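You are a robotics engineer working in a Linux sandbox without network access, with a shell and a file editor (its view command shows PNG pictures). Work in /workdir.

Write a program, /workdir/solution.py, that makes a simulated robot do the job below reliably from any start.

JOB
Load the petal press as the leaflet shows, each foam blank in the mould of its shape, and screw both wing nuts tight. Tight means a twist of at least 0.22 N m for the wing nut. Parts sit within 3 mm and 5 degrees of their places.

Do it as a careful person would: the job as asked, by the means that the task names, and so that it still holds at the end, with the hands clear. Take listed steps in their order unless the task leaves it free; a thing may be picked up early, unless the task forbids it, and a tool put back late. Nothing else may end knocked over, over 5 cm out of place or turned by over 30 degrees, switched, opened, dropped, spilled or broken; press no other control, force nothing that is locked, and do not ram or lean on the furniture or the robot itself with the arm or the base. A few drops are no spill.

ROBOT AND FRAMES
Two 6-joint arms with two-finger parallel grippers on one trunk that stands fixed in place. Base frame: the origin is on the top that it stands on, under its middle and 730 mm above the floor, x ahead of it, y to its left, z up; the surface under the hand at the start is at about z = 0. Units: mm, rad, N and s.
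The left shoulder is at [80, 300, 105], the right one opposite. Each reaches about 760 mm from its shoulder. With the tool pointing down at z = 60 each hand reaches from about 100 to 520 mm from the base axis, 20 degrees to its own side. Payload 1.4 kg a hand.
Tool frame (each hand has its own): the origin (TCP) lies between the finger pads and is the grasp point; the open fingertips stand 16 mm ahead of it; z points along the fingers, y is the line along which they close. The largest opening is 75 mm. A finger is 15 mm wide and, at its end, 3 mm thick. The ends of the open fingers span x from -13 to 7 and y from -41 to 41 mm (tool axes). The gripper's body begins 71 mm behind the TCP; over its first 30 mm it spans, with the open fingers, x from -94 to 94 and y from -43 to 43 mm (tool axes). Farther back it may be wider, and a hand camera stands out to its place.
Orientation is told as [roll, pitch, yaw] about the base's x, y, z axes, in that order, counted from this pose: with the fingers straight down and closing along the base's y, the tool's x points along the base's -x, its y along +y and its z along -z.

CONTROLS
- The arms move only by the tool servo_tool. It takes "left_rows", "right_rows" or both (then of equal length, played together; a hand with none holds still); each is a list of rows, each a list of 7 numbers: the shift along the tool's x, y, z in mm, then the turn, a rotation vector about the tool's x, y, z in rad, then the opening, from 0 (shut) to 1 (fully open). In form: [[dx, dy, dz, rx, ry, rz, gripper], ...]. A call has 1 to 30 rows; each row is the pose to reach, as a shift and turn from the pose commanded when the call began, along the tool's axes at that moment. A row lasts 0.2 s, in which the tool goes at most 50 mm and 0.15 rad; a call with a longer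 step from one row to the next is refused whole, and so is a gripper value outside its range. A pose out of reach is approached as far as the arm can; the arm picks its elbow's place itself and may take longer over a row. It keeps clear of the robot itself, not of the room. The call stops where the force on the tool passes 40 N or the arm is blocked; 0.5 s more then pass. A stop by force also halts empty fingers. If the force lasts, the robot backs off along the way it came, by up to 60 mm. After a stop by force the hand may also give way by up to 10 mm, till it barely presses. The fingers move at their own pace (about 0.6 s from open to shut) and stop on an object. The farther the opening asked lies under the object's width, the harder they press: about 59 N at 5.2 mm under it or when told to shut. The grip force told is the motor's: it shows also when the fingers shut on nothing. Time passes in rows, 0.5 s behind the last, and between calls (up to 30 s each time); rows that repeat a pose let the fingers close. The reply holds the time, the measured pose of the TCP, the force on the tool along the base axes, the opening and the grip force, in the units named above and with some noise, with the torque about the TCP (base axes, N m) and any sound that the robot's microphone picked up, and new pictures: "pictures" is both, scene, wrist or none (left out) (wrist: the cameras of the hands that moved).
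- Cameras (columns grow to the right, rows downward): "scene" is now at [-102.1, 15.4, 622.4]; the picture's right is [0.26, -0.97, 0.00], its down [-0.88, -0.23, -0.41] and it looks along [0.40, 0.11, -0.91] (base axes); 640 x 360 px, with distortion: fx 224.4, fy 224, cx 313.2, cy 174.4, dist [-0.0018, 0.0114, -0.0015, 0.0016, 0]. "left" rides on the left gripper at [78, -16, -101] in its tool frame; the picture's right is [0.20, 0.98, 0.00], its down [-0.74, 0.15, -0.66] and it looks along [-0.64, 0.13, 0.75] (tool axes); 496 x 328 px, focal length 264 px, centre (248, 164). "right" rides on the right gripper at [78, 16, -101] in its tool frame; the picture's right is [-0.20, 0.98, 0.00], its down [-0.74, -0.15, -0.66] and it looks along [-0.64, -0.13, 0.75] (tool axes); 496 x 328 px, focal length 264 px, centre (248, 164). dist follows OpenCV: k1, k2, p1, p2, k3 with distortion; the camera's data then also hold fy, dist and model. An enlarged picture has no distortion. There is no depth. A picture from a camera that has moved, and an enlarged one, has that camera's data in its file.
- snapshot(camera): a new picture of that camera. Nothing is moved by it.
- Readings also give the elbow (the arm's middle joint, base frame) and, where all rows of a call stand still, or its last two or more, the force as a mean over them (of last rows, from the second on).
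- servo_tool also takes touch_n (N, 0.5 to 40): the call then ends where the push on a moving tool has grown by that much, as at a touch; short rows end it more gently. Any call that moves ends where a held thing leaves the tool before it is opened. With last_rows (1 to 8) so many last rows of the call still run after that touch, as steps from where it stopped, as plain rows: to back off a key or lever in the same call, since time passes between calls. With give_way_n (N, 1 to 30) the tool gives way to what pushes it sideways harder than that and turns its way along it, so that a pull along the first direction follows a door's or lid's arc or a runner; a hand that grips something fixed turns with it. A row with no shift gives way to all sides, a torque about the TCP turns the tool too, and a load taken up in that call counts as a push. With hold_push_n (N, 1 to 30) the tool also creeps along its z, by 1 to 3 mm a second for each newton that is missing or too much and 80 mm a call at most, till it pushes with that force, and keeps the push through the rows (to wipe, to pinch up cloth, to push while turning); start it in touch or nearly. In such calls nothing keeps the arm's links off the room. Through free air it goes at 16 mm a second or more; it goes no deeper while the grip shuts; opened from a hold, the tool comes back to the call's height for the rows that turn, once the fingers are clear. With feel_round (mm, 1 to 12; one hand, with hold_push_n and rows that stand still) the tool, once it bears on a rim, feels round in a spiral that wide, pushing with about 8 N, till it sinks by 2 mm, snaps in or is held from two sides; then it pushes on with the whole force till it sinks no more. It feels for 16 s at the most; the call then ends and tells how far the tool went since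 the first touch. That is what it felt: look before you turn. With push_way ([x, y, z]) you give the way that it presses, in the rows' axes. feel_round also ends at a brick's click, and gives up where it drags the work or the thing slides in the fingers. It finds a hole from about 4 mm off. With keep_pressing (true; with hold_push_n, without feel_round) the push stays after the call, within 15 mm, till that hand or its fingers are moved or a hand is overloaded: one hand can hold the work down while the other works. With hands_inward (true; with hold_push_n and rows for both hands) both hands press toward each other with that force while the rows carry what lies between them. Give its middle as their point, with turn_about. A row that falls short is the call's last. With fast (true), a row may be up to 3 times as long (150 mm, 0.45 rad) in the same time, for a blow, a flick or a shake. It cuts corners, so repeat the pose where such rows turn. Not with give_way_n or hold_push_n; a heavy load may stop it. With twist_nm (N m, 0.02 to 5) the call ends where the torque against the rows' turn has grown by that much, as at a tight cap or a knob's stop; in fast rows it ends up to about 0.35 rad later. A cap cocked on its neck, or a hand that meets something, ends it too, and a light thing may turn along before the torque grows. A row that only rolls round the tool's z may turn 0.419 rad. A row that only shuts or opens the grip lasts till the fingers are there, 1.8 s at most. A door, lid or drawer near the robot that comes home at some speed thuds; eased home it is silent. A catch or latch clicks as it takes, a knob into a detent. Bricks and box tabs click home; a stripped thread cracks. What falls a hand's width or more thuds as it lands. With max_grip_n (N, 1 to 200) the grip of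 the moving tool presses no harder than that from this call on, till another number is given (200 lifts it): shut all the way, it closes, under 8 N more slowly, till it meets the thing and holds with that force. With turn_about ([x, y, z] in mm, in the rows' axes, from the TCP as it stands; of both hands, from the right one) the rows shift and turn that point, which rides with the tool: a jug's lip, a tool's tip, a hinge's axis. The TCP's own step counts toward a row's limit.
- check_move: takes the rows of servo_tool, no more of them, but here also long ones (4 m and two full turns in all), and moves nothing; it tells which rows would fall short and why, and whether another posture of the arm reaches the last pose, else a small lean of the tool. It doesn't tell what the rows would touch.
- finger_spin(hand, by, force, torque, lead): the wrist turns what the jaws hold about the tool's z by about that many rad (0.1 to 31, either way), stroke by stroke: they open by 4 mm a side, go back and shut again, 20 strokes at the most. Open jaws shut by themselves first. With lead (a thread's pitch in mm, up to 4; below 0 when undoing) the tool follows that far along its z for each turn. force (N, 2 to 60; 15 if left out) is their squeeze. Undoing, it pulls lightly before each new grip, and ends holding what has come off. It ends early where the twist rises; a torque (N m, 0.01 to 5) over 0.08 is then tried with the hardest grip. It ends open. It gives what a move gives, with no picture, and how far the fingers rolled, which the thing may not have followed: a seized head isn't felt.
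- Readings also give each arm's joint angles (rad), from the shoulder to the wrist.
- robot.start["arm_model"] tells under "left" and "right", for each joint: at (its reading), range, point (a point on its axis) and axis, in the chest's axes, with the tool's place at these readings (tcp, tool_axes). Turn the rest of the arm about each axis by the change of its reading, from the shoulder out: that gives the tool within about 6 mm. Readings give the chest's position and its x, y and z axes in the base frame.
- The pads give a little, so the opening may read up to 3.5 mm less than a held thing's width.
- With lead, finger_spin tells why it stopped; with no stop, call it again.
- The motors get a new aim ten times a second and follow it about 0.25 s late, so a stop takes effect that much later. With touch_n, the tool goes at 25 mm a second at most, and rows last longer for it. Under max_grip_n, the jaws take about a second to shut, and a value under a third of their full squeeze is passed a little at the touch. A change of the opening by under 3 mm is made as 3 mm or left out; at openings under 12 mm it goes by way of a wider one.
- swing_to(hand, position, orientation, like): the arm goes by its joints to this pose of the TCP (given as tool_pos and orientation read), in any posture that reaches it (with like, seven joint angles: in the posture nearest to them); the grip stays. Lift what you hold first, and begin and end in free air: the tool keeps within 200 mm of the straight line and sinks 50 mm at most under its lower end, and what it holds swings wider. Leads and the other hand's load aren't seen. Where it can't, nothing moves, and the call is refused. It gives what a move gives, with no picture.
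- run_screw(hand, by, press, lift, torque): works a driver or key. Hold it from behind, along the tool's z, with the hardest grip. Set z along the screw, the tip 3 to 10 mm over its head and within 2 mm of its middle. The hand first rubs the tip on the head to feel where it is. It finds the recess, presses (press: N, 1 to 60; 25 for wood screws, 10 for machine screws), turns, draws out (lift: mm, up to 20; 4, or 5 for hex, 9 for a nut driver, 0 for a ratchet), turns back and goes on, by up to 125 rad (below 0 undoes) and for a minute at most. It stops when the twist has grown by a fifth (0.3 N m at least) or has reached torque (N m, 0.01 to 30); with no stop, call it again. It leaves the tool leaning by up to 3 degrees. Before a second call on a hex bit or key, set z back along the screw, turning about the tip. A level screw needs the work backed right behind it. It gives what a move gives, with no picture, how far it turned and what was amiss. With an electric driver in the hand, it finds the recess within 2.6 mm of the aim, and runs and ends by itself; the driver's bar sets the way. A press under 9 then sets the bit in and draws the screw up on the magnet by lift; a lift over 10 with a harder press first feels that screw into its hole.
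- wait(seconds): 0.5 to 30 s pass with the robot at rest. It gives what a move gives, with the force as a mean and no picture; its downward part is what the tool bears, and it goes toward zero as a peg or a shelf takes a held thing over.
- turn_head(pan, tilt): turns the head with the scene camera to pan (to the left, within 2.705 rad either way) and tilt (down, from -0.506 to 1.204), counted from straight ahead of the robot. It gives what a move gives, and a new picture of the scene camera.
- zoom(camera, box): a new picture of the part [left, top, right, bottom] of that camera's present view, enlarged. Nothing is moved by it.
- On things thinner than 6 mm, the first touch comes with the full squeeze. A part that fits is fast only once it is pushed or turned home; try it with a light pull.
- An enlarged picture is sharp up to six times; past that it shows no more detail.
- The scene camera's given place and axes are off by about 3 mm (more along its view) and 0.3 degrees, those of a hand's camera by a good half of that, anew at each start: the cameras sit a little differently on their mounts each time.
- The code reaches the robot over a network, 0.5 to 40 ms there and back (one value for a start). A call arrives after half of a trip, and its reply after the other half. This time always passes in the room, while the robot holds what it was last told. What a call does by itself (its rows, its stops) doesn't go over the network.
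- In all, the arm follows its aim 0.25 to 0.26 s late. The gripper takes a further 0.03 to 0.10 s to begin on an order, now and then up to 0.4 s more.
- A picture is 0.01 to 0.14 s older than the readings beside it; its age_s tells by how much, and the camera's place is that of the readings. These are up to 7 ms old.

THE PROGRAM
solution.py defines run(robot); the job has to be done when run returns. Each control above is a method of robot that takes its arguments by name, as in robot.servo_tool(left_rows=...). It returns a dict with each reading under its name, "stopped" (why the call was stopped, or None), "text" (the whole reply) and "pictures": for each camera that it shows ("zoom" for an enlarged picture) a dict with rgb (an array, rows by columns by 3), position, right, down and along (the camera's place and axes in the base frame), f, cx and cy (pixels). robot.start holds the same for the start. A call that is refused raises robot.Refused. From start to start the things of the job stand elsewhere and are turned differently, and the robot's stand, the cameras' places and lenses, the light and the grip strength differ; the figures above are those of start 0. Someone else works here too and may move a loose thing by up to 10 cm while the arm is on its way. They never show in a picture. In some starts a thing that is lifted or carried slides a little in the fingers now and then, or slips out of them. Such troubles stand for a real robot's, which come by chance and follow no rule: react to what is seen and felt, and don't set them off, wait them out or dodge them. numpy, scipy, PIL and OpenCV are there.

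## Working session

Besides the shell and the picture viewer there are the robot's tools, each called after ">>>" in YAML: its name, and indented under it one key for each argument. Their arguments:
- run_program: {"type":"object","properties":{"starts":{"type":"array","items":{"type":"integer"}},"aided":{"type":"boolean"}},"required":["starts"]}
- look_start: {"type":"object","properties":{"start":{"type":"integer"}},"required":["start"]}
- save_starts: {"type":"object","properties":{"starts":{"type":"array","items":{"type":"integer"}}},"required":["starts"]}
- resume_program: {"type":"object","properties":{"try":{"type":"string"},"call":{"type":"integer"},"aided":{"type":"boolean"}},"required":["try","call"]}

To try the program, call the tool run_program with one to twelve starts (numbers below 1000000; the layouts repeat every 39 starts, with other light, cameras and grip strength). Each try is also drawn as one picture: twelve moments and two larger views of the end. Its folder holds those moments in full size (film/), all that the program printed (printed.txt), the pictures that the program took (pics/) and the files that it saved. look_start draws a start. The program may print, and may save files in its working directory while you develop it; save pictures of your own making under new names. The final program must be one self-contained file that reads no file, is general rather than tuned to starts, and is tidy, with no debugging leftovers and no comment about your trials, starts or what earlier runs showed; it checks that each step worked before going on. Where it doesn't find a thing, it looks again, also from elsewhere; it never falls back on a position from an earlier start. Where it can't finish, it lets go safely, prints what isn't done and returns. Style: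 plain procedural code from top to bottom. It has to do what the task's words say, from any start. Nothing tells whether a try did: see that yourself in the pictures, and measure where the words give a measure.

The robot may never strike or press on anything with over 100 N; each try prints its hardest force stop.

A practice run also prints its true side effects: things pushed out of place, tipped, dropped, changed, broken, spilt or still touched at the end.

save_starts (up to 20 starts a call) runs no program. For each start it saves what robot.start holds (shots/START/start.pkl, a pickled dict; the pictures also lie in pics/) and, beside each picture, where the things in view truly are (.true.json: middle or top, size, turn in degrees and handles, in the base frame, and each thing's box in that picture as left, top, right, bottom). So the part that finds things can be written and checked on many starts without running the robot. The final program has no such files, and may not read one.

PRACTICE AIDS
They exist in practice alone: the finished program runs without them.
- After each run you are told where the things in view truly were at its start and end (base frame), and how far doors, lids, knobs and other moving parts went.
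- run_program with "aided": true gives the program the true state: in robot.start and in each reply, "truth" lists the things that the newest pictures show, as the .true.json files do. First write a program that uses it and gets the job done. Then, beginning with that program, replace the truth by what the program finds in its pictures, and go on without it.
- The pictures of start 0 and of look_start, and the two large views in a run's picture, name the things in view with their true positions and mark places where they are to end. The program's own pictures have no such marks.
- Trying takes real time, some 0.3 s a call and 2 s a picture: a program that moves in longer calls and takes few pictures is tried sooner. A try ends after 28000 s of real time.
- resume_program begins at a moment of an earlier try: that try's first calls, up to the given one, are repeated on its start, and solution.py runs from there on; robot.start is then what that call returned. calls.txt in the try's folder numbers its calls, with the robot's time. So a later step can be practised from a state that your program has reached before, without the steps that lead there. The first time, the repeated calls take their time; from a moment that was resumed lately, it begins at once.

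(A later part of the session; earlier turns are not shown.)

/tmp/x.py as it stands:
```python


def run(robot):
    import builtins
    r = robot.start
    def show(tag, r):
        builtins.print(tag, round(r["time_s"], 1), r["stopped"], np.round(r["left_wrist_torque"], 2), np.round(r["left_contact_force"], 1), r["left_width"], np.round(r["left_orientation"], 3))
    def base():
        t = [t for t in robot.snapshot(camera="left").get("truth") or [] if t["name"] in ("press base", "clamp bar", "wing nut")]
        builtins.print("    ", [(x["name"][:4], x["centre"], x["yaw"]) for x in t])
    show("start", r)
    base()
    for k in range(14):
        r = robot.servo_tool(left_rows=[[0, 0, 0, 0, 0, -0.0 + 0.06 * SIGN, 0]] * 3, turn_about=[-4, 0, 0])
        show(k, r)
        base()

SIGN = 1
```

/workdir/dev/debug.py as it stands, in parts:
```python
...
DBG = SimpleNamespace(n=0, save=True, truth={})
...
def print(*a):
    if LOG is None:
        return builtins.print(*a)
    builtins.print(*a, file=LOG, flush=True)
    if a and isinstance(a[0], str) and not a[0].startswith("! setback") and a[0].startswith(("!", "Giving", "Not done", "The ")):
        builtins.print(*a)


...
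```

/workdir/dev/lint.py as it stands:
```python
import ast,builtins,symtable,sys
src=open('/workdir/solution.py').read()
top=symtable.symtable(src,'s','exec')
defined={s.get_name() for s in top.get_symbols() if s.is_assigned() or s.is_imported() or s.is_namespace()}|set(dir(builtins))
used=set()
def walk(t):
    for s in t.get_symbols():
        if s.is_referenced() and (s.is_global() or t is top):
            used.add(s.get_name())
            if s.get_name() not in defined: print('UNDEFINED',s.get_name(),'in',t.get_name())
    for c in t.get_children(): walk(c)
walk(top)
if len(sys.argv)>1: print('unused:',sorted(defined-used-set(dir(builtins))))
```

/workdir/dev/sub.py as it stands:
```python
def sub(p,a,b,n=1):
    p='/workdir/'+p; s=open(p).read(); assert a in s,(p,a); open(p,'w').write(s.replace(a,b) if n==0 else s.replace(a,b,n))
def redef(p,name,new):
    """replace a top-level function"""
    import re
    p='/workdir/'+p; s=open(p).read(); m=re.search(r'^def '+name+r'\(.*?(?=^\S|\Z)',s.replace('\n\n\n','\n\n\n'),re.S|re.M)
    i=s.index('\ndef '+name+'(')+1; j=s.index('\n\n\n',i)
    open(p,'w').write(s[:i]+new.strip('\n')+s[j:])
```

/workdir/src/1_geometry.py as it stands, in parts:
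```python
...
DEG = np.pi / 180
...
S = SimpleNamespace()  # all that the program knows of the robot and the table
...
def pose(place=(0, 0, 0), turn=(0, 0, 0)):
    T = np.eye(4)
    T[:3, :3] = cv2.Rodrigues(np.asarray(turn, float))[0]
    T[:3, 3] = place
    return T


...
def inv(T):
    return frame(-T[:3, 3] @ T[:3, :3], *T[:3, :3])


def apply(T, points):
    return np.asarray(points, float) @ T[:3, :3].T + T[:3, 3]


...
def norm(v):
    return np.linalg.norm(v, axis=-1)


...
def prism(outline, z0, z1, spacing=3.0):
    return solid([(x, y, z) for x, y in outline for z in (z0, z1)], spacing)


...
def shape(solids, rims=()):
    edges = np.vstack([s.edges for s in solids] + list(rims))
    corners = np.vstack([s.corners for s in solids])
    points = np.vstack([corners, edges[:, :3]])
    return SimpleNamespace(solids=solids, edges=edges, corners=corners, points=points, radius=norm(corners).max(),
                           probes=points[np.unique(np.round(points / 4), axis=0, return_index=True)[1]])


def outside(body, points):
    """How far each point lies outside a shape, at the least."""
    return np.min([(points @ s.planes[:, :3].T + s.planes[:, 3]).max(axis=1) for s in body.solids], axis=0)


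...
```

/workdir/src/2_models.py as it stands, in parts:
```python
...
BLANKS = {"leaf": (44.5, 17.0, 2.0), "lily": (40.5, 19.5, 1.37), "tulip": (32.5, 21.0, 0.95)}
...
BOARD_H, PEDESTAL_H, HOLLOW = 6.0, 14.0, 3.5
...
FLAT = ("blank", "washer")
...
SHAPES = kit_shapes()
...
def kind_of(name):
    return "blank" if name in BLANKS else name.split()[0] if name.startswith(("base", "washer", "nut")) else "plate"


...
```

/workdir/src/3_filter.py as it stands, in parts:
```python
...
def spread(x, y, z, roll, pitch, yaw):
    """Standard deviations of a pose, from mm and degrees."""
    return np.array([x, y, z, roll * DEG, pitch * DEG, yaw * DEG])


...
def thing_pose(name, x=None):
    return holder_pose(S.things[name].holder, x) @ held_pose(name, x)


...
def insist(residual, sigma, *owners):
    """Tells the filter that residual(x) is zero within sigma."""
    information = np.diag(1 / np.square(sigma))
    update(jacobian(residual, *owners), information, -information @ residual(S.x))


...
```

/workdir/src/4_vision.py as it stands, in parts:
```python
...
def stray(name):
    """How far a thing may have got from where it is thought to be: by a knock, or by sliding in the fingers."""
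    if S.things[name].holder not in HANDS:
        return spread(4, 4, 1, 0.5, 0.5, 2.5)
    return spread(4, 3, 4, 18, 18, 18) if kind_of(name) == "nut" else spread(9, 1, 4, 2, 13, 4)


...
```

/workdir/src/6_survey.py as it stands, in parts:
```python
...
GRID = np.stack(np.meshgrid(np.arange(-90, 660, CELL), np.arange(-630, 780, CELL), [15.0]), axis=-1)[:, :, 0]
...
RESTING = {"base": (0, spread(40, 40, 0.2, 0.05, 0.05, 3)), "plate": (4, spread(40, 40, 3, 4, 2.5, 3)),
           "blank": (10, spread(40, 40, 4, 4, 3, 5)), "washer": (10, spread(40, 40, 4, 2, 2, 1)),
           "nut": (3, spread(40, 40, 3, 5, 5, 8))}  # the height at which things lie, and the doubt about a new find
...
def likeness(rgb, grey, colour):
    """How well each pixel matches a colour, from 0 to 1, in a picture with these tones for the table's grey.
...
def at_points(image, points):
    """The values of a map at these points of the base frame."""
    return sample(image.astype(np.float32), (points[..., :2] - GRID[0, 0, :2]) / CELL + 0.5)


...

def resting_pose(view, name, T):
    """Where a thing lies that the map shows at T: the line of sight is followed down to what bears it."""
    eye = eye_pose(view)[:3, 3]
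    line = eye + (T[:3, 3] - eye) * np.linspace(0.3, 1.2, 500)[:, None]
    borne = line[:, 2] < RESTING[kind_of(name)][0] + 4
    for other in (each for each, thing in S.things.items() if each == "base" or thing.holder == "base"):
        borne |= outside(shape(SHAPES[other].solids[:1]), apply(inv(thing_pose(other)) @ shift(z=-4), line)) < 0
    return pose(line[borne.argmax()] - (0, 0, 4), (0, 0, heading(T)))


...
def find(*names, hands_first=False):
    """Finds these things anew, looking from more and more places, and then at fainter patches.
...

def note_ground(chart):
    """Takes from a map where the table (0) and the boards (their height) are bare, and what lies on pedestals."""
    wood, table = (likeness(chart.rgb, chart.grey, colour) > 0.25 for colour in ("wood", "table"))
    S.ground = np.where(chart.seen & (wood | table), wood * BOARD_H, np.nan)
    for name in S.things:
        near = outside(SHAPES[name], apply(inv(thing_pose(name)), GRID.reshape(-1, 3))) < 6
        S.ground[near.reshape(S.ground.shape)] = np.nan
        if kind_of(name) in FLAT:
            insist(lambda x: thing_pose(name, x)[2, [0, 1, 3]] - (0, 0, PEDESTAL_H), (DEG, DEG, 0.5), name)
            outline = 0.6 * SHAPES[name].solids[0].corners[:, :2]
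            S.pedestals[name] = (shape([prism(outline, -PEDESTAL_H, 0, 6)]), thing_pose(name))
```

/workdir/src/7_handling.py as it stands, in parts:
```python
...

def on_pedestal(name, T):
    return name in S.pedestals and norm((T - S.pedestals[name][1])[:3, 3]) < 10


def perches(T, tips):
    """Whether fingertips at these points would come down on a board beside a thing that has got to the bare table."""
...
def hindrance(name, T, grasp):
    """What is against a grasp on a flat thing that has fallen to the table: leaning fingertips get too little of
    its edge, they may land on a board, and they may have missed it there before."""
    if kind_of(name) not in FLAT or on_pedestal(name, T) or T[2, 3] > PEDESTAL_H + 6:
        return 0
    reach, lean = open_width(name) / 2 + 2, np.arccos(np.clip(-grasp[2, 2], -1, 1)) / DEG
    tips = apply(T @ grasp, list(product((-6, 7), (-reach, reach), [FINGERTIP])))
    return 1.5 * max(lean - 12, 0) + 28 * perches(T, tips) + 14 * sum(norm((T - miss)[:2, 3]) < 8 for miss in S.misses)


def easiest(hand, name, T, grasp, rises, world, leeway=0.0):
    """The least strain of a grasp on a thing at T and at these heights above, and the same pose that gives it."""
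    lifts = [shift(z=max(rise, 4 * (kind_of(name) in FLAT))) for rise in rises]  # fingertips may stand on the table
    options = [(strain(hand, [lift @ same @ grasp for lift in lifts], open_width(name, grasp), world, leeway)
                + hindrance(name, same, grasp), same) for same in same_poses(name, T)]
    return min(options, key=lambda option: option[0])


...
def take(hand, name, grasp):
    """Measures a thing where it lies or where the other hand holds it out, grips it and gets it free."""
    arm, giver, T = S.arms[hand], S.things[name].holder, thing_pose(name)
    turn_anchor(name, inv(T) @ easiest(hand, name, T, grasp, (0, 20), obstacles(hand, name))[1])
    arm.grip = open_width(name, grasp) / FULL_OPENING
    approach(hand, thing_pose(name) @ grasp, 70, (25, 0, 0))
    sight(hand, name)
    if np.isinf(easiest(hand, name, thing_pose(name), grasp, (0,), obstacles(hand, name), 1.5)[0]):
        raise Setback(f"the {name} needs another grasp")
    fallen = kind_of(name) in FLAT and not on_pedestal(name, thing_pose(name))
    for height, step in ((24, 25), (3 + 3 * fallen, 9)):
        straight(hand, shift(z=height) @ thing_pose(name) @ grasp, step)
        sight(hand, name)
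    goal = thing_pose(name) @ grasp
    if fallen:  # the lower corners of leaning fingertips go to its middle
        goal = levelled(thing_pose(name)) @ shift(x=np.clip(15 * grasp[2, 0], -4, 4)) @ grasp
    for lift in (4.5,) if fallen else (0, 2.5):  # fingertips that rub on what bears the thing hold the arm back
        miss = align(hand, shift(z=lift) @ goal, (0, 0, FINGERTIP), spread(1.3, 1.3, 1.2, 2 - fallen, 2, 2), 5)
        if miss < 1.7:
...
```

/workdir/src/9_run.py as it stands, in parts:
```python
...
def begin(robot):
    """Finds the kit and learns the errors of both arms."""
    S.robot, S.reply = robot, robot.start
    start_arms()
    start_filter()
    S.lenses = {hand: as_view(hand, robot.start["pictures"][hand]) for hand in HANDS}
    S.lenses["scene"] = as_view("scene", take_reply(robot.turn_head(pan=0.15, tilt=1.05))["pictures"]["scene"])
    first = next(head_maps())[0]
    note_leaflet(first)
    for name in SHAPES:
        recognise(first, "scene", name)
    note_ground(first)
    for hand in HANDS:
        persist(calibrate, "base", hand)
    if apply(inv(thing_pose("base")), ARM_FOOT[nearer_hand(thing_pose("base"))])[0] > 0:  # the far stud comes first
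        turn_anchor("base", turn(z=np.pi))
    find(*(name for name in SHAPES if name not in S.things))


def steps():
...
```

```bash
cd /workdir && python3 - <<'E'
exec(open('dev/sub.py').read())
sub('src/7_handling.py','''def on_pedestal(name, T):
    return name in S.pedestals and norm((T - S.pedestals[name][1])[:3, 3]) < 10


''','')
sub('src/6_survey.py','''def resting_pose(view, name, T):''','''def has_fallen(name, T):
    """Whether a thing that lay on a pedestal is off it at T."""
    return name in S.pedestals and norm((T - S.pedestals[name][1])[:3, 3]) > 10


def resting_pose(view, name, T):''')
sub('src/6_survey.py','''    borne = line[:, 2] < RESTING[kind_of(name)][0] + 4
''','''    floor = RESTING[kind_of(name)][0]
    if has_fallen(name, T):
        floor = np.nan_to_num(at_points(S.ground, line[None])[0], nan=BOARD_H / 2)
    borne = line[:, 2] < floor + 4
''')
sub('src/7_handling.py','''    if kind_of(name) not in FLAT or on_pedestal(name, T) or T[2, 3] > PEDESTAL_H + 6:
''','''    if not has_fallen(name, T) or T[2, 3] > PEDESTAL_H + 6:
''')
sub('src/7_handling.py','''    fallen = kind_of(name) in FLAT and not on_pedestal(name, thing_pose(name))
''','''    fallen = has_fallen(name, thing_pose(name))
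''')
sub('src/4_vision.py','''        return spread(4, 4, 1, 0.5, 0.5, 2.5)
''','''        tilt = 15 if not S.things[name].holder and has_fallen(name, thing_pose(name)) else 0.5
        return spread(4, 4, 1, tilt, tilt, 2.5)
''')
E
grep -n "def at_points" -A8 src/6_survey.py; grep -n "def take" -A32 src/7_handling.py | tail -28; grep -n "S.pedestals" src/*.py
```

```text
73:def at_points(image, points):
74-    """The values of a map at these points of the base frame."""
75-    return sample(image.astype(np.float32), (points[..., :2] - GRID[0, 0, :2]) / CELL + 0.5)
76-
77-
78-def footprint(name, yaw, margin=0.0):
79-    """A thing's outline on the map, filled and grown by a margin."""
80-    body = SHAPES[name].solids[0]
81-    span = np.arange(-(size := int(norm(body.corners[:, :2]).max() / CELL) + 10), size + 1) * CELL
266-    approach(hand, thing_pose(name) @ grasp, 70, (25, 0, 0))
267-    sight(hand, name)
268-    if np.isinf(easiest(hand, name, thing_pose(name), grasp, (0,), obstacles(hand, name), 1.5)[0]):
269-        raise Setback(f"the {name} needs another grasp")
270-    fallen = has_fallen(name, thing_pose(name))
271-    for height, step in ((24, 25), (3 + 3 * fallen, 9)):
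272-        straight(hand, shift(z=height) @ thing_pose(name) @ grasp, step)
273-        sight(hand, name)
274-    goal = thing_pose(name) @ grasp
275-    if fallen:  # the lower corners of leaning fingertips go to its middle
276-        goal = levelled(thing_pose(name)) @ shift(x=np.clip(15 * grasp[2, 0], -4, 4)) @ grasp
277-    for lift in (4.5,) if fallen else (0, 2.5):  # fingertips that rub on what bears the thing hold the arm back
278-        miss = align(hand, shift(z=lift) @ goal, (0, 0, FINGERTIP), spread(1.3, 1.3, 1.2, 2 - fallen, 2, 2), 5)
279-        if miss < 1.7:
280-            break
281-    if fallen:
282-        sink(hand, tool_pose(hand)[2, 3] - goal[2, 3] + 2)
283-        print("   stand", tool_pose(hand)[2, 3] - goal[2, 3], thing_pose(name)[2])  #D
284-    if miss > 6 or fallen and tool_pose(hand)[2, 3] > goal[2, 3] + 5.5:
285-        give_up_grasp(hand, name, grasp)
286-    if name in BLANKS:  # the light grip that foam needs would stall where the fingertips rub
287-        set_grip(hand, 0.87 * grip_width(name))
288-    set_grip(hand, 0, 3, max_grip_n=GRIP_FORCE[kind_of(name)])
289-    print(f"   gripped {name}: {arm.opening:.1f} of {grip_width(name):.1f}, {S.reply[hand + '_gripper_force']} N")  #D
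290-    if not holds(hand, name, grasp):
291-        give_up_grasp(hand, name, grasp)
292-    attach(name, hand)
293-    arm.holding = arm.opening
src/5_motion.py:9:    S.arms, S.pedestals, S.mishaps, S.misses, S.shoves, S.rejected = {}, {}, [], [], [], []
src/5_motion.py:198:    found += [pedestal for name, pedestal in S.pedestals.items() if name != ignored]
src/6_survey.py:155:    return name in S.pedestals and norm((T - S.pedestals[name][1])[:3, 3]) > 10
src/6_survey.py:263:            S.pedestals[name] = (shape([prism(outline, -PEDESTAL_H, 0, 6)]), thing_pose(name))
src/7_handling.py:155:    found, random = [(S.pedestals[name][1], 0)] if name in S.pedestals else [], np.random.default_rng(0)
```

```bash
cd /workdir && python3 - <<'E'
exec(open('dev/sub.py').read())
sub('src/6_survey.py','S.pedestals[name][1])[:3, 3]) > 10','S.pedestals[name][1])[:3, 3]) > 14')
s=open('src/6_survey.py').read()
i=s.index('def note_ground')
s=s[:i]+'''def note_ground(chart):
    """Takes from a map where the table (0) and the boards (their height) are bare."""
    wood, table = (likeness(chart.rgb, chart.grey, colour) > 0.25 for colour in ("wood", "table"))
    S.ground = np.where(chart.seen & (wood | table), wood * BOARD_H, np.nan)
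    for name in S.things:
        near = outside(SHAPES[name], apply(inv(thing_pose(name)), GRID.reshape(-1, 3))) < 6
        S.ground[near.reshape(S.ground.shape)] = np.nan


def note_pedestals():
    """The flat things of the kit lie level on pedestals when they are first found."""
    for name in [each for each in S.things if kind_of(each) in FLAT and each not in S.pedestals]:
        insist(lambda x: thing_pose(name, x)[2, [0, 1, 3]] - (0, 0, PEDESTAL_H), (DEG, DEG, 0.5), name)
        outline = 0.6 * SHAPES[name].solids[0].corners[:, :2]
        S.pedestals[name] = (shape([prism(outline, -PEDESTAL_H, 0, 6)]), thing_pose(name))


'''
open('src/6_survey.py','w').write(s)
sub('src/9_run.py','''    note_ground(first)
''','''    note_ground(first)
    note_pedestals()
''')
sub('src/9_run.py','''    find(*(name for name in SHAPES if name not in S.things))
''','''    find(*(name for name in SHAPES if name not in S.things))
    note_pedestals()
''')
E
ls dev; tail -c 300 bak/src_1445/6_survey.py | cat -A | tail -4; cat build.sh; grep -l "rim" dev/x_*.py
```

```text
debug.py
e20.py
e21.py
e22.py
e23.py
e24.py
e30.py
e31.py
fits.py
lint.py
load.py
mock.py
mockall.sh
noscrew.py
off.py
plot.py
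pr.sh
probe.py
r0.py
resume.sh
s1.py
sheet.py
sub.py
sum.py
sv.py
t_cand.py
t_col.py
t_in.py
t_in2.py
t_ov.py
t_sum.sh
x1.py
x_edge.py
x_edge2.py
x_pick.py
            outline = 0.6 * SHAPES[name].solids[0].corners[:, :2]$
            S.pedestals[name] = (shape([prism(outline, -PEDESTAL_H, 0, 6)]), thing_pose(name))$
$
$
#!/bin/bash
# ./build.sh            -> final solution (debug lines stripped)
# ./build.sh dev/x.py   -> development build
cd /workdir
if [ -z "$1" ]; then cat src/[1-9]*.py | grep -v '#D$' > solution.py
else cat src/[1-9]*.py dev/debug.py "$@" > solution.py; fi
python3 dev/lint.py; wc -l solution.py
dev/x_pick.py
```

```bash
cd /workdir && cat > dev/x_rim.py <<'E'


real_hold_over = hold_over


def hold_over(hand, name, target, seat, drop, reach):
    if name in BLANKS and name not in DBG.truth:
        DBG.truth[name] = 1
        rng = np.random.default_rng(int(S.reply["time_s"] * 10))
        d = (rng.normal(0, 3), rng.choice([-1, 1]) * rng.uniform(3, 9), 1)
        yaw = rng.normal(0, 6)
        print("! offset", name, np.round(d), round(yaw))
        seat = seat @ pose(d, (0, 0, yaw * DEG))
    return real_hold_over(hand, name, target, seat, drop, reach)


real_steps = steps


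def steps():
    return list(real_steps())[:8]
E
sed -i 's/ and not a\[0\].startswith("! setback") and / and /' dev/debug.py; ./build.sh dev/r0.py dev/x_rim.py
```

```text
2333 solution.py
```

>>> run_program:
  starts: [182,183,184,185]
  aided: true

```text
start 182: the program ran to its end; ended at 629 s after 515 calls; force stops 0; side effects: none; picture: runs/071_start182/film.png
truly, at the start (base frame, mm): press base middle [335.0, 206.0, 59.0], turned -165.0 degrees; petal mould middle [301.0, 538.0, 12.0], turned 88.0 degrees; leaf blank middle [305.0, 390.0, 16.0], turned -91.0 degrees; mould cover middle [434.0, -209.0, 12.0], turned -118.0 degrees; petal mould middle [442.0, 541.0, 12.0], turned -87.0 degrees; lily blank middle [410.0, 387.0, 16.0], turned -91.0 degrees; mould cover middle [325.0, -157.0, 12.0], turned -90.0 degrees; petal mould middle [154.0, 577.0, 12.0], turned 140.0 degrees; mould cover middle [220.0, -157.0, 12.0], turned -90.0 degrees; clamp bar middle [390.0, 5.0, 13.0], turned 0.0 degrees; washer middle [265.0, 35.0, 15.0], turned 90.0 degrees; washer middle [265.0, -27.0, 15.0], turned 90.0 degrees; wing nut middle [55.0, -78.0, 9.0], turned -74.0 degrees; wing nut middle [190.0, 22.0, 15.0], turned 130.0 degrees; leaflet middle [593.0, 195.0, 133.0], turned -90.0 degrees; parts board middle [325.0, -95.0, 7.0], turned -90.0 degrees
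truly, at the end (base frame, mm): press base middle [335.0, 206.0, 59.0], turned -165.0 degrees; petal mould middle [334.0, 206.0, 20.0], turned 15.0 degrees; mould cover middle [334.0, 206.0, 32.0], turned 15.0 degrees; petal mould middle [335.0, 205.0, 44.0], turned -165.0 degrees; mould cover middle [335.0, 205.0, 56.0], turned 15.0 degrees; petal mould middle [334.0, 206.0, 68.0], turned 15.0 degrees; tulip blank middle [334.0, 206.0, 72.0], turned -164.0 degrees; mould cover middle [220.0, -157.0, 12.0], turned -90.0 degrees; clamp bar middle [390.0, 5.0, 13.0], turned 0.0 degrees; washer middle [265.0, 35.0, 15.0], turned 90.0 degrees; washer middle [265.0, -27.0, 15.0], turned 90.0 degrees; wing nut middle [55.0, -78.0, 9.0], turned -74.0 degrees; wing nut middle [192.0, 20.0, 14.0], turned 130.0 degrees
! offset leaf [-2.  8.  1.] -4
! setback: the leaf isn't in its place
! offset lily [ 4. -5.  1.] 8
! setback: the lily isn't in its place
! offset tulip [-0. -5.  1.] 1
! setback: the tulip isn't in its place
! setback: the fingers have missed the tulip
The press is loaded and both wing nuts are tight.

start 183: the program ran to its end; ended at 915 s after 731 calls; force stops 0; side effects: none; picture: runs/071_start183/film.png
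truly, at the start (base frame, mm): press base middle [373.0, 201.0, 59.0], turned 165.0 degrees; petal mould middle [362.0, 528.0, 12.0], turned -93.0 degrees; leaf blank middle [353.0, 366.0, 16.0], turned -93.0 degrees; mould cover middle [483.0, -235.0, 12.0], turned -72.0 degrees; petal mould middle [512.0, 600.0, 12.0], turned 68.0 degrees; lily blank middle [457.0, 360.0, 16.0], turned -93.0 degrees; mould cover middle [351.0, -163.0, 12.0], turned 95.0 degrees; petal mould middle [225.0, 550.0, 12.0], turned 53.0 degrees; tulip blank middle [248.0, 372.0, 16.0], turned -93.0 degrees; mould cover middle [270.0, -157.0, 12.0], turned -90.0 degrees; clamp bar middle [440.0, 5.0, 13.0], turned 0.0 degrees; washer middle [315.0, 35.0, 15.0], turned 90.0 degrees; washer middle [315.0, -27.0, 15.0], turned 90.0 degrees; wing nut middle [211.0, 73.0, 7.0], turned 176.0 degrees; wing nut middle [119.0, -106.0, 9.0], turned -88.0 degrees; parts board middle [358.0, 466.0, 7.0], turned -93.0 degrees
truly, at the end (base frame, mm): press base middle [373.0, 201.0, 59.0], turned 165.0 degrees; petal mould middle [372.0, 200.0, 20.0], turned 165.0 degrees; mould cover middle [373.0, 201.0, 32.0], turned -15.0 degrees; petal mould middle [373.0, 200.0, 44.0], turned -15.0 degrees; mould cover middle [373.0, 201.0, 56.0], turned 165.0 degrees; petal mould middle [373.0, 201.0, 68.0], turned -15.0 degrees; tulip blank middle [373.0, 201.0, 72.0], turned 163.0 degrees; mould cover middle [270.0, -157.0, 12.0], turned -90.0 degrees; clamp bar middle [440.0, 5.0, 13.0], turned 0.0 degrees; washer middle [315.0, 35.0, 15.0], turned 90.0 degrees; washer middle [315.0, -27.0, 15.0], turned 90.0 degrees; wing nut middle [211.0, 73.0, 7.0], turned 176.0 degrees; wing nut middle [119.0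, -106.0, 9.0], turned -88.0 degrees
! offset leaf [ 1. -5.  1.] 12
! setback: the leaf isn't in its place
! slip leaf [376.11 204.91  68.21]
! setback: the leaf has slipped out of the fingers
! slip leaf [375.26 201.65  67.99]
! setback: the leaf has slipped out of the fingers
! setback: the fingers have missed the leaf
! offset lily [-2. -7.  1.] -6
! setback: the lily isn't in its place
! slip lily [378.63 207.56  90.1 ]
! setback: the lily has slipped out of the fingers
! slip lily [376.39 203.01  89.7 ]
! setback: the lily has slipped out of the fingers
! slip orange cover [406.03 -13.94 110.42]
! setback: the orange cover isn't in its place
! offset tulip [ 1. -7.  1.] 2
! setback: the tulip isn't in its place
! slip tulip [374.15 210.9  114.77]
! setback: the tulip has slipped out of the fingers
! slip tulip [375.83 209.54 114.2 ]
! setback: the tulip has slipped out of the fingers
! slip tulip [374.52 208.82 113.25]
! setback: the tulip has slipped out of the fingers
The press is loaded and both wing nuts are tight.

start 184: the program ran to its end; ended at 603 s after 457 calls; force stops 0; side effects: none; picture: runs/071_start184/film.png
truly, at the start (base frame, mm): press base middle [270.0, 97.0, 59.0], turned 23.0 degrees; petal mould middle [356.0, 469.0, 12.0], turned -72.0 degrees; leaf blank middle [348.0, 300.0, 16.0], turned -95.0 degrees; mould cover middle [475.0, -308.0, 12.0], turned 37.0 degrees; petal mould middle [500.0, 519.0, 12.0], turned -73.0 degrees; lily blank middle [453.0, 290.0, 16.0], turned -95.0 degrees; mould cover middle [341.0, -256.0, 12.0], turned -93.0 degrees; petal mould middle [166.0, 485.0, 10.0], turned 162.0 degrees; tulip blank middle [244.0, 309.0, 16.0], turned -95.0 degrees; mould cover middle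 [210.0, -345.0, 12.0], turned 112.0 degrees; clamp bar middle [406.0, -89.0, 13.0], turned 141.0 degrees; washer middle [292.0, -61.0, 15.0], turned 87.0 degrees; washer middle [289.0, -123.0, 15.0], turned 87.0 degrees; wing nut middle [219.0, -35.0, 15.0], turned -62.0 degrees; wing nut middle [230.0, -187.0, 15.0], turned -36.0 degrees; parts board middle [357.0, 399.0, 7.0], turned -95.0 degrees
truly, at the end (base frame, mm): press base middle [270.0, 97.0, 59.0], turned 23.0 degrees; petal mould middle [270.0, 97.0, 20.0], turned 23.0 degrees; mould cover middle [271.0, 96.0, 32.0], turned 23.0 degrees; petal mould middle [270.0, 96.0, 44.0], turned -157.0 degrees; mould cover middle [271.0, 97.0, 56.0], turned -157.0 degrees; petal mould middle [269.0, 97.0, 68.0], turned 23.0 degrees; tulip blank middle [268.0, 97.0, 72.0], turned 21.0 degrees; mould cover middle [210.0, -345.0, 12.0], turned 112.0 degrees; clamp bar middle [406.0, -89.0, 13.0], turned 141.0 degrees; washer middle [292.0, -61.0, 15.0], turned 87.0 degrees; washer middle [289.0, -123.0, 15.0], turned 87.0 degrees; wing nut middle [220.0, -38.0, 14.0], turned -62.0 degrees; wing nut middle [233.0, -189.0, 14.0], turned -36.0 degrees
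! setback: the blue mould isn't where it was
! offset leaf [-3. -6.  1.] 1
! setback: the leaf isn't in its place
! offset lily [0. 3. 1.] -4
! offset tulip [2. 5. 1.] -6
! setback: the tulip isn't in its place
! setback: the fingers have missed the tulip
The press is loaded and both wing nuts are tight.

start 185: the program ran to its end; ended at 874 s after 670 calls; force stops 0; side effects: none; picture: runs/071_start185/film.png
truly, at the start (base frame, mm): press base middle [283.0, 53.0, 59.0], turned -1.0 degrees; petal mould middle [356.0, 539.0, 12.0], turned -97.0 degrees; leaf blank middle [356.0, 308.0, 16.0], turned -87.0 degrees; mould cover middle [509.0, -337.0, 12.0], turned 146.0 degrees; petal mould middle [510.0, 468.0, 12.0], turned 0.0 degrees; lily blank middle [461.0, 312.0, 16.0], turned -87.0 degrees; mould cover middle [375.0, -257.0, 12.0], turned -90.0 degrees; petal mould middle [208.0, 459.0, 12.0], turned 55.0 degrees; tulip blank middle [251.0, 303.0, 16.0], turned -87.0 degrees; mould cover middle [270.0, -257.0, 12.0], turned -90.0 degrees; clamp bar middle [458.0, -39.0, 13.0], turned -73.0 degrees; washer middle [315.0, -65.0, 15.0], turned 90.0 degrees; washer middle [315.0, -127.0, 15.0], turned 90.0 degrees; wing nut middle [161.0, -296.0, 9.0], turned 59.0 degrees; wing nut middle [68.0, -101.0, 9.0], turned -154.0 degrees; parts board middle [375.0, -195.0, 7.0], turned -90.0 degrees
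truly, at the end (base frame, mm): press base middle [283.0, 53.0, 59.0], turned -1.0 degrees; petal mould middle [283.0, 54.0, 20.0], turned 179.0 degrees; mould cover middle [283.0, 53.0, 32.0], turned 179.0 degrees; petal mould middle [283.0, 54.0, 44.0], turned -1.0 degrees; mould cover middle [283.0, 53.0, 56.0], turned 179.0 degrees; petal mould middle [283.0, 54.0, 68.0], turned 0.0 degrees; tulip blank middle [284.0, 54.0, 72.0], turned -2.0 degrees; mould cover middle [270.0, -257.0, 12.0], turned -90.0 degrees; clamp bar middle [458.0, -39.0, 13.0], turned -73.0 degrees; washer middle [315.0, -65.0, 15.0], turned 90.0 degrees; washer middle [315.0, -127.0, 15.0], turned 90.0 degrees; wing nut middle [161.0, -296.0, 9.0], turned 59.0 degrees; wing nut middle [68.0, -101.0, 9.0], turned -154.0 degrees
! offset leaf [4. 8. 1.] -9
! setback: the leaf isn't in its place
! setback: the leaf isn't in its place
! setback: the leaf is out of reach
! setback: the leaf is out of reach
! offset lily [-1.  7.  1.] 4
! setback: the lily isn't in its place
! offset tulip [-3.  6.  1.] 3
! setback: the tulip isn't in its place
! slip tulip [287.82  45.61 116.04]
! setback: the tulip has slipped out of the fingers
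! setback: the fingers have missed the tulip
The press is loaded and both wing nuts are tight.
```

```bash
cd /workdir; awk '/offset leaf/{f=1} /STEP blue cover/{f=0} f' runs/071_start185/log.txt | grep -E "^!|shove|way |plan|stand|gripped|overhang|TRUTH leaf|held|relay" | cut -c1-150 | head -50; echo; awk '/offset tulip/{f=1} f' runs/071_start183/log.txt | grep -E "^!|shove|way |plan|stand|gripped|align|TRUTH tulip|held|relay|STOPPED" | cut -c1-150 | head -40
```

```text
! offset leaf [4. 8. 1.] -9
   TRUTH leaf blank (280.0, 48.0, 31.0) -9.0 2
   TRUTH leaf blank (280.0, 47.0, 31.0) -9.0 2
   TRUTH leaf blank (280.0, 47.0, 32.0) -9.0 2
   TRUTH leaf blank (280.0, 46.0, 32.0) -10.0 3
   overhang leaf shown 0.58 contrast 1.43 -0.74 margin 2.00 area 305.25
! setback: the leaf isn't in its place
   TRUTH leaf blank (280.0, 46.0, 28.0) -10.0 0
   overhang leaf shown 0.97 contrast 1.37 -0.47 margin 2.15 area 299.75
   plan leaf: 8 ways from 7.0, direct 17.7, relay 31.3
   way right [  4.41  -0.   -14.03  -0.   -16.    -0.  ]
   stand 1.8146399518275018 [-0.02  0.    1.   25.87]
   STOPPED stopped in row 2 (right hand): the held thing left the tool; the commanded pose is now the measured one right t=280 F=[-0.2  0.7  0.7] M=[-
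   gripped leaf: 29.4 of 34.0, 3.2 N
   TRUTH leaf blank (279.0, 45.0, 50.0) -10.0 0
   held [ 3.65  0.1  -2.11  0.21 -0.79 -0.37]
   plan leaf: 8 ways from 7.0, direct 3.2, relay inf
   TRUTH leaf blank (283.0, 53.0, 137.0) 179.0 1
   TRUTH leaf blank (283.0, 54.0, 55.0) 179.0 1
   TRUTH leaf blank (286.0, 52.0, 31.0) 179.0 2
   TRUTH leaf blank (284.0, 53.0, 31.0) 179.0 1
   overhang leaf shown 0.68 contrast 1.45 -0.55 margin 2.30 area 12.25
   overhang leaf shown 1.00 contrast 1.45 -0.81 margin 2.30 area 49.0
! setback: the leaf isn't in its place
   TRUTH leaf blank (284.0, 53.0, 26.0) 179.0 4
   overhang leaf shown 1.00 contrast 1.45 -0.61 margin 2.45 area 4.75
   overhang leaf shown 1.00 contrast 1.43 -0.73 margin 2.45 area 26.75
   plan leaf: 8 ways from 7.4, direct inf, relay inf
   shove 50.24373660046268 None
! setback: the leaf is out of reach
   overhang leaf shown 1.00 contrast 1.41 -0.74 margin 2.60 area 26.25
   plan leaf: 8 ways from 7.6, direct inf, relay inf
   shove 50.27195616232156 None
! setback: the leaf is out of reach
   overhang leaf shown 0.77 contrast 1.41 -0.61 margin 2.75 area 6.0
   overhang leaf shown 1.00 contrast 1.45 -0.60 margin 2.75 area 0.25
   overhang leaf shown 1.00 contrast 1.41 -0.73 margin 2.75 area 21.0

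! offset tulip [ 1. -7.  1.] 2
   align 5 [-0.15  0.15  1.12  2.41 -0.06 -0.83]
   TRUTH tulip blank (374.0, 209.0, 83.0) 166.0 2
! setback: the tulip isn't in its place
   TRUTH tulip blank (374.0, 209.0, 75.0) 166.0 9
   plan tulip: 8 ways from 4.8, direct 13.8, relay inf
   way left [  0.  -0. -13.   0.   0.   0.]
   align 1 [-0.15  0.28 -1.26  0.2   0.69 -0.  ]
   stand 2.701844119269282 [ 0.   -0.    1.   73.13]
   gripped tulip: 36.8 of 42.0, 3.7 N
! slip tulip [374.15 210.9  114.77]
! setback: the tulip has slipped out of the fingers
   TRUTH tulip blank (374.0, 207.0, 75.0) 163.0 7
   plan tulip: 8 ways from 5.1, direct 14.6, relay 14.7
   way left [  0.  -0. -13.   0.   0.   0.]
   align 1 [ 0.47  0.44 -0.06  0.27  0.31  0.09]
   stand 2.75747269801424 [ 0.   -0.    1.   73.17]
   gripped tulip: 36.8 of 42.0, 3.7 N
! slip tulip [375.83 209.54 114.2 ]
! setback: the tulip has slipped out of the fingers
   TRUTH tulip blank (374.0, 207.0, 75.0) 162.0 9
   plan tulip: 8 ways from 5.3, direct 15.2, relay 15.2
   way left [  0.  -0. -13.   0.   0.   0.]
   align 1 [ 0.73 -0.17 -0.54  0.16  0.31 -0.08]
   stand 2.745286579896458 [ 0.  -0.   1.  73.1]
   gripped tulip: 29.0 of 42.0, 4.8 N
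! slip tulip [374.52 208.82 113.25]
! setback: the tulip has slipped out of the fingers
   TRUTH tulip blank (373.0, 201.0, 72.0) 163.0 0
```

```bash
cd /workdir && python3 - <<'E'
exec(open('dev/sub.py').read())
sub('src/7_handling.py','max(rise, 4 * (kind_of(name) in FLAT))','max(rise, 5.5 * (kind_of(name) in FLAT))')
E
./build.sh; awk 'length>120' solution.py; cp -r src bak/src_1540; ./build.sh dev/r0.py
```

```text
2096 solution.py
2312 solution.py
```

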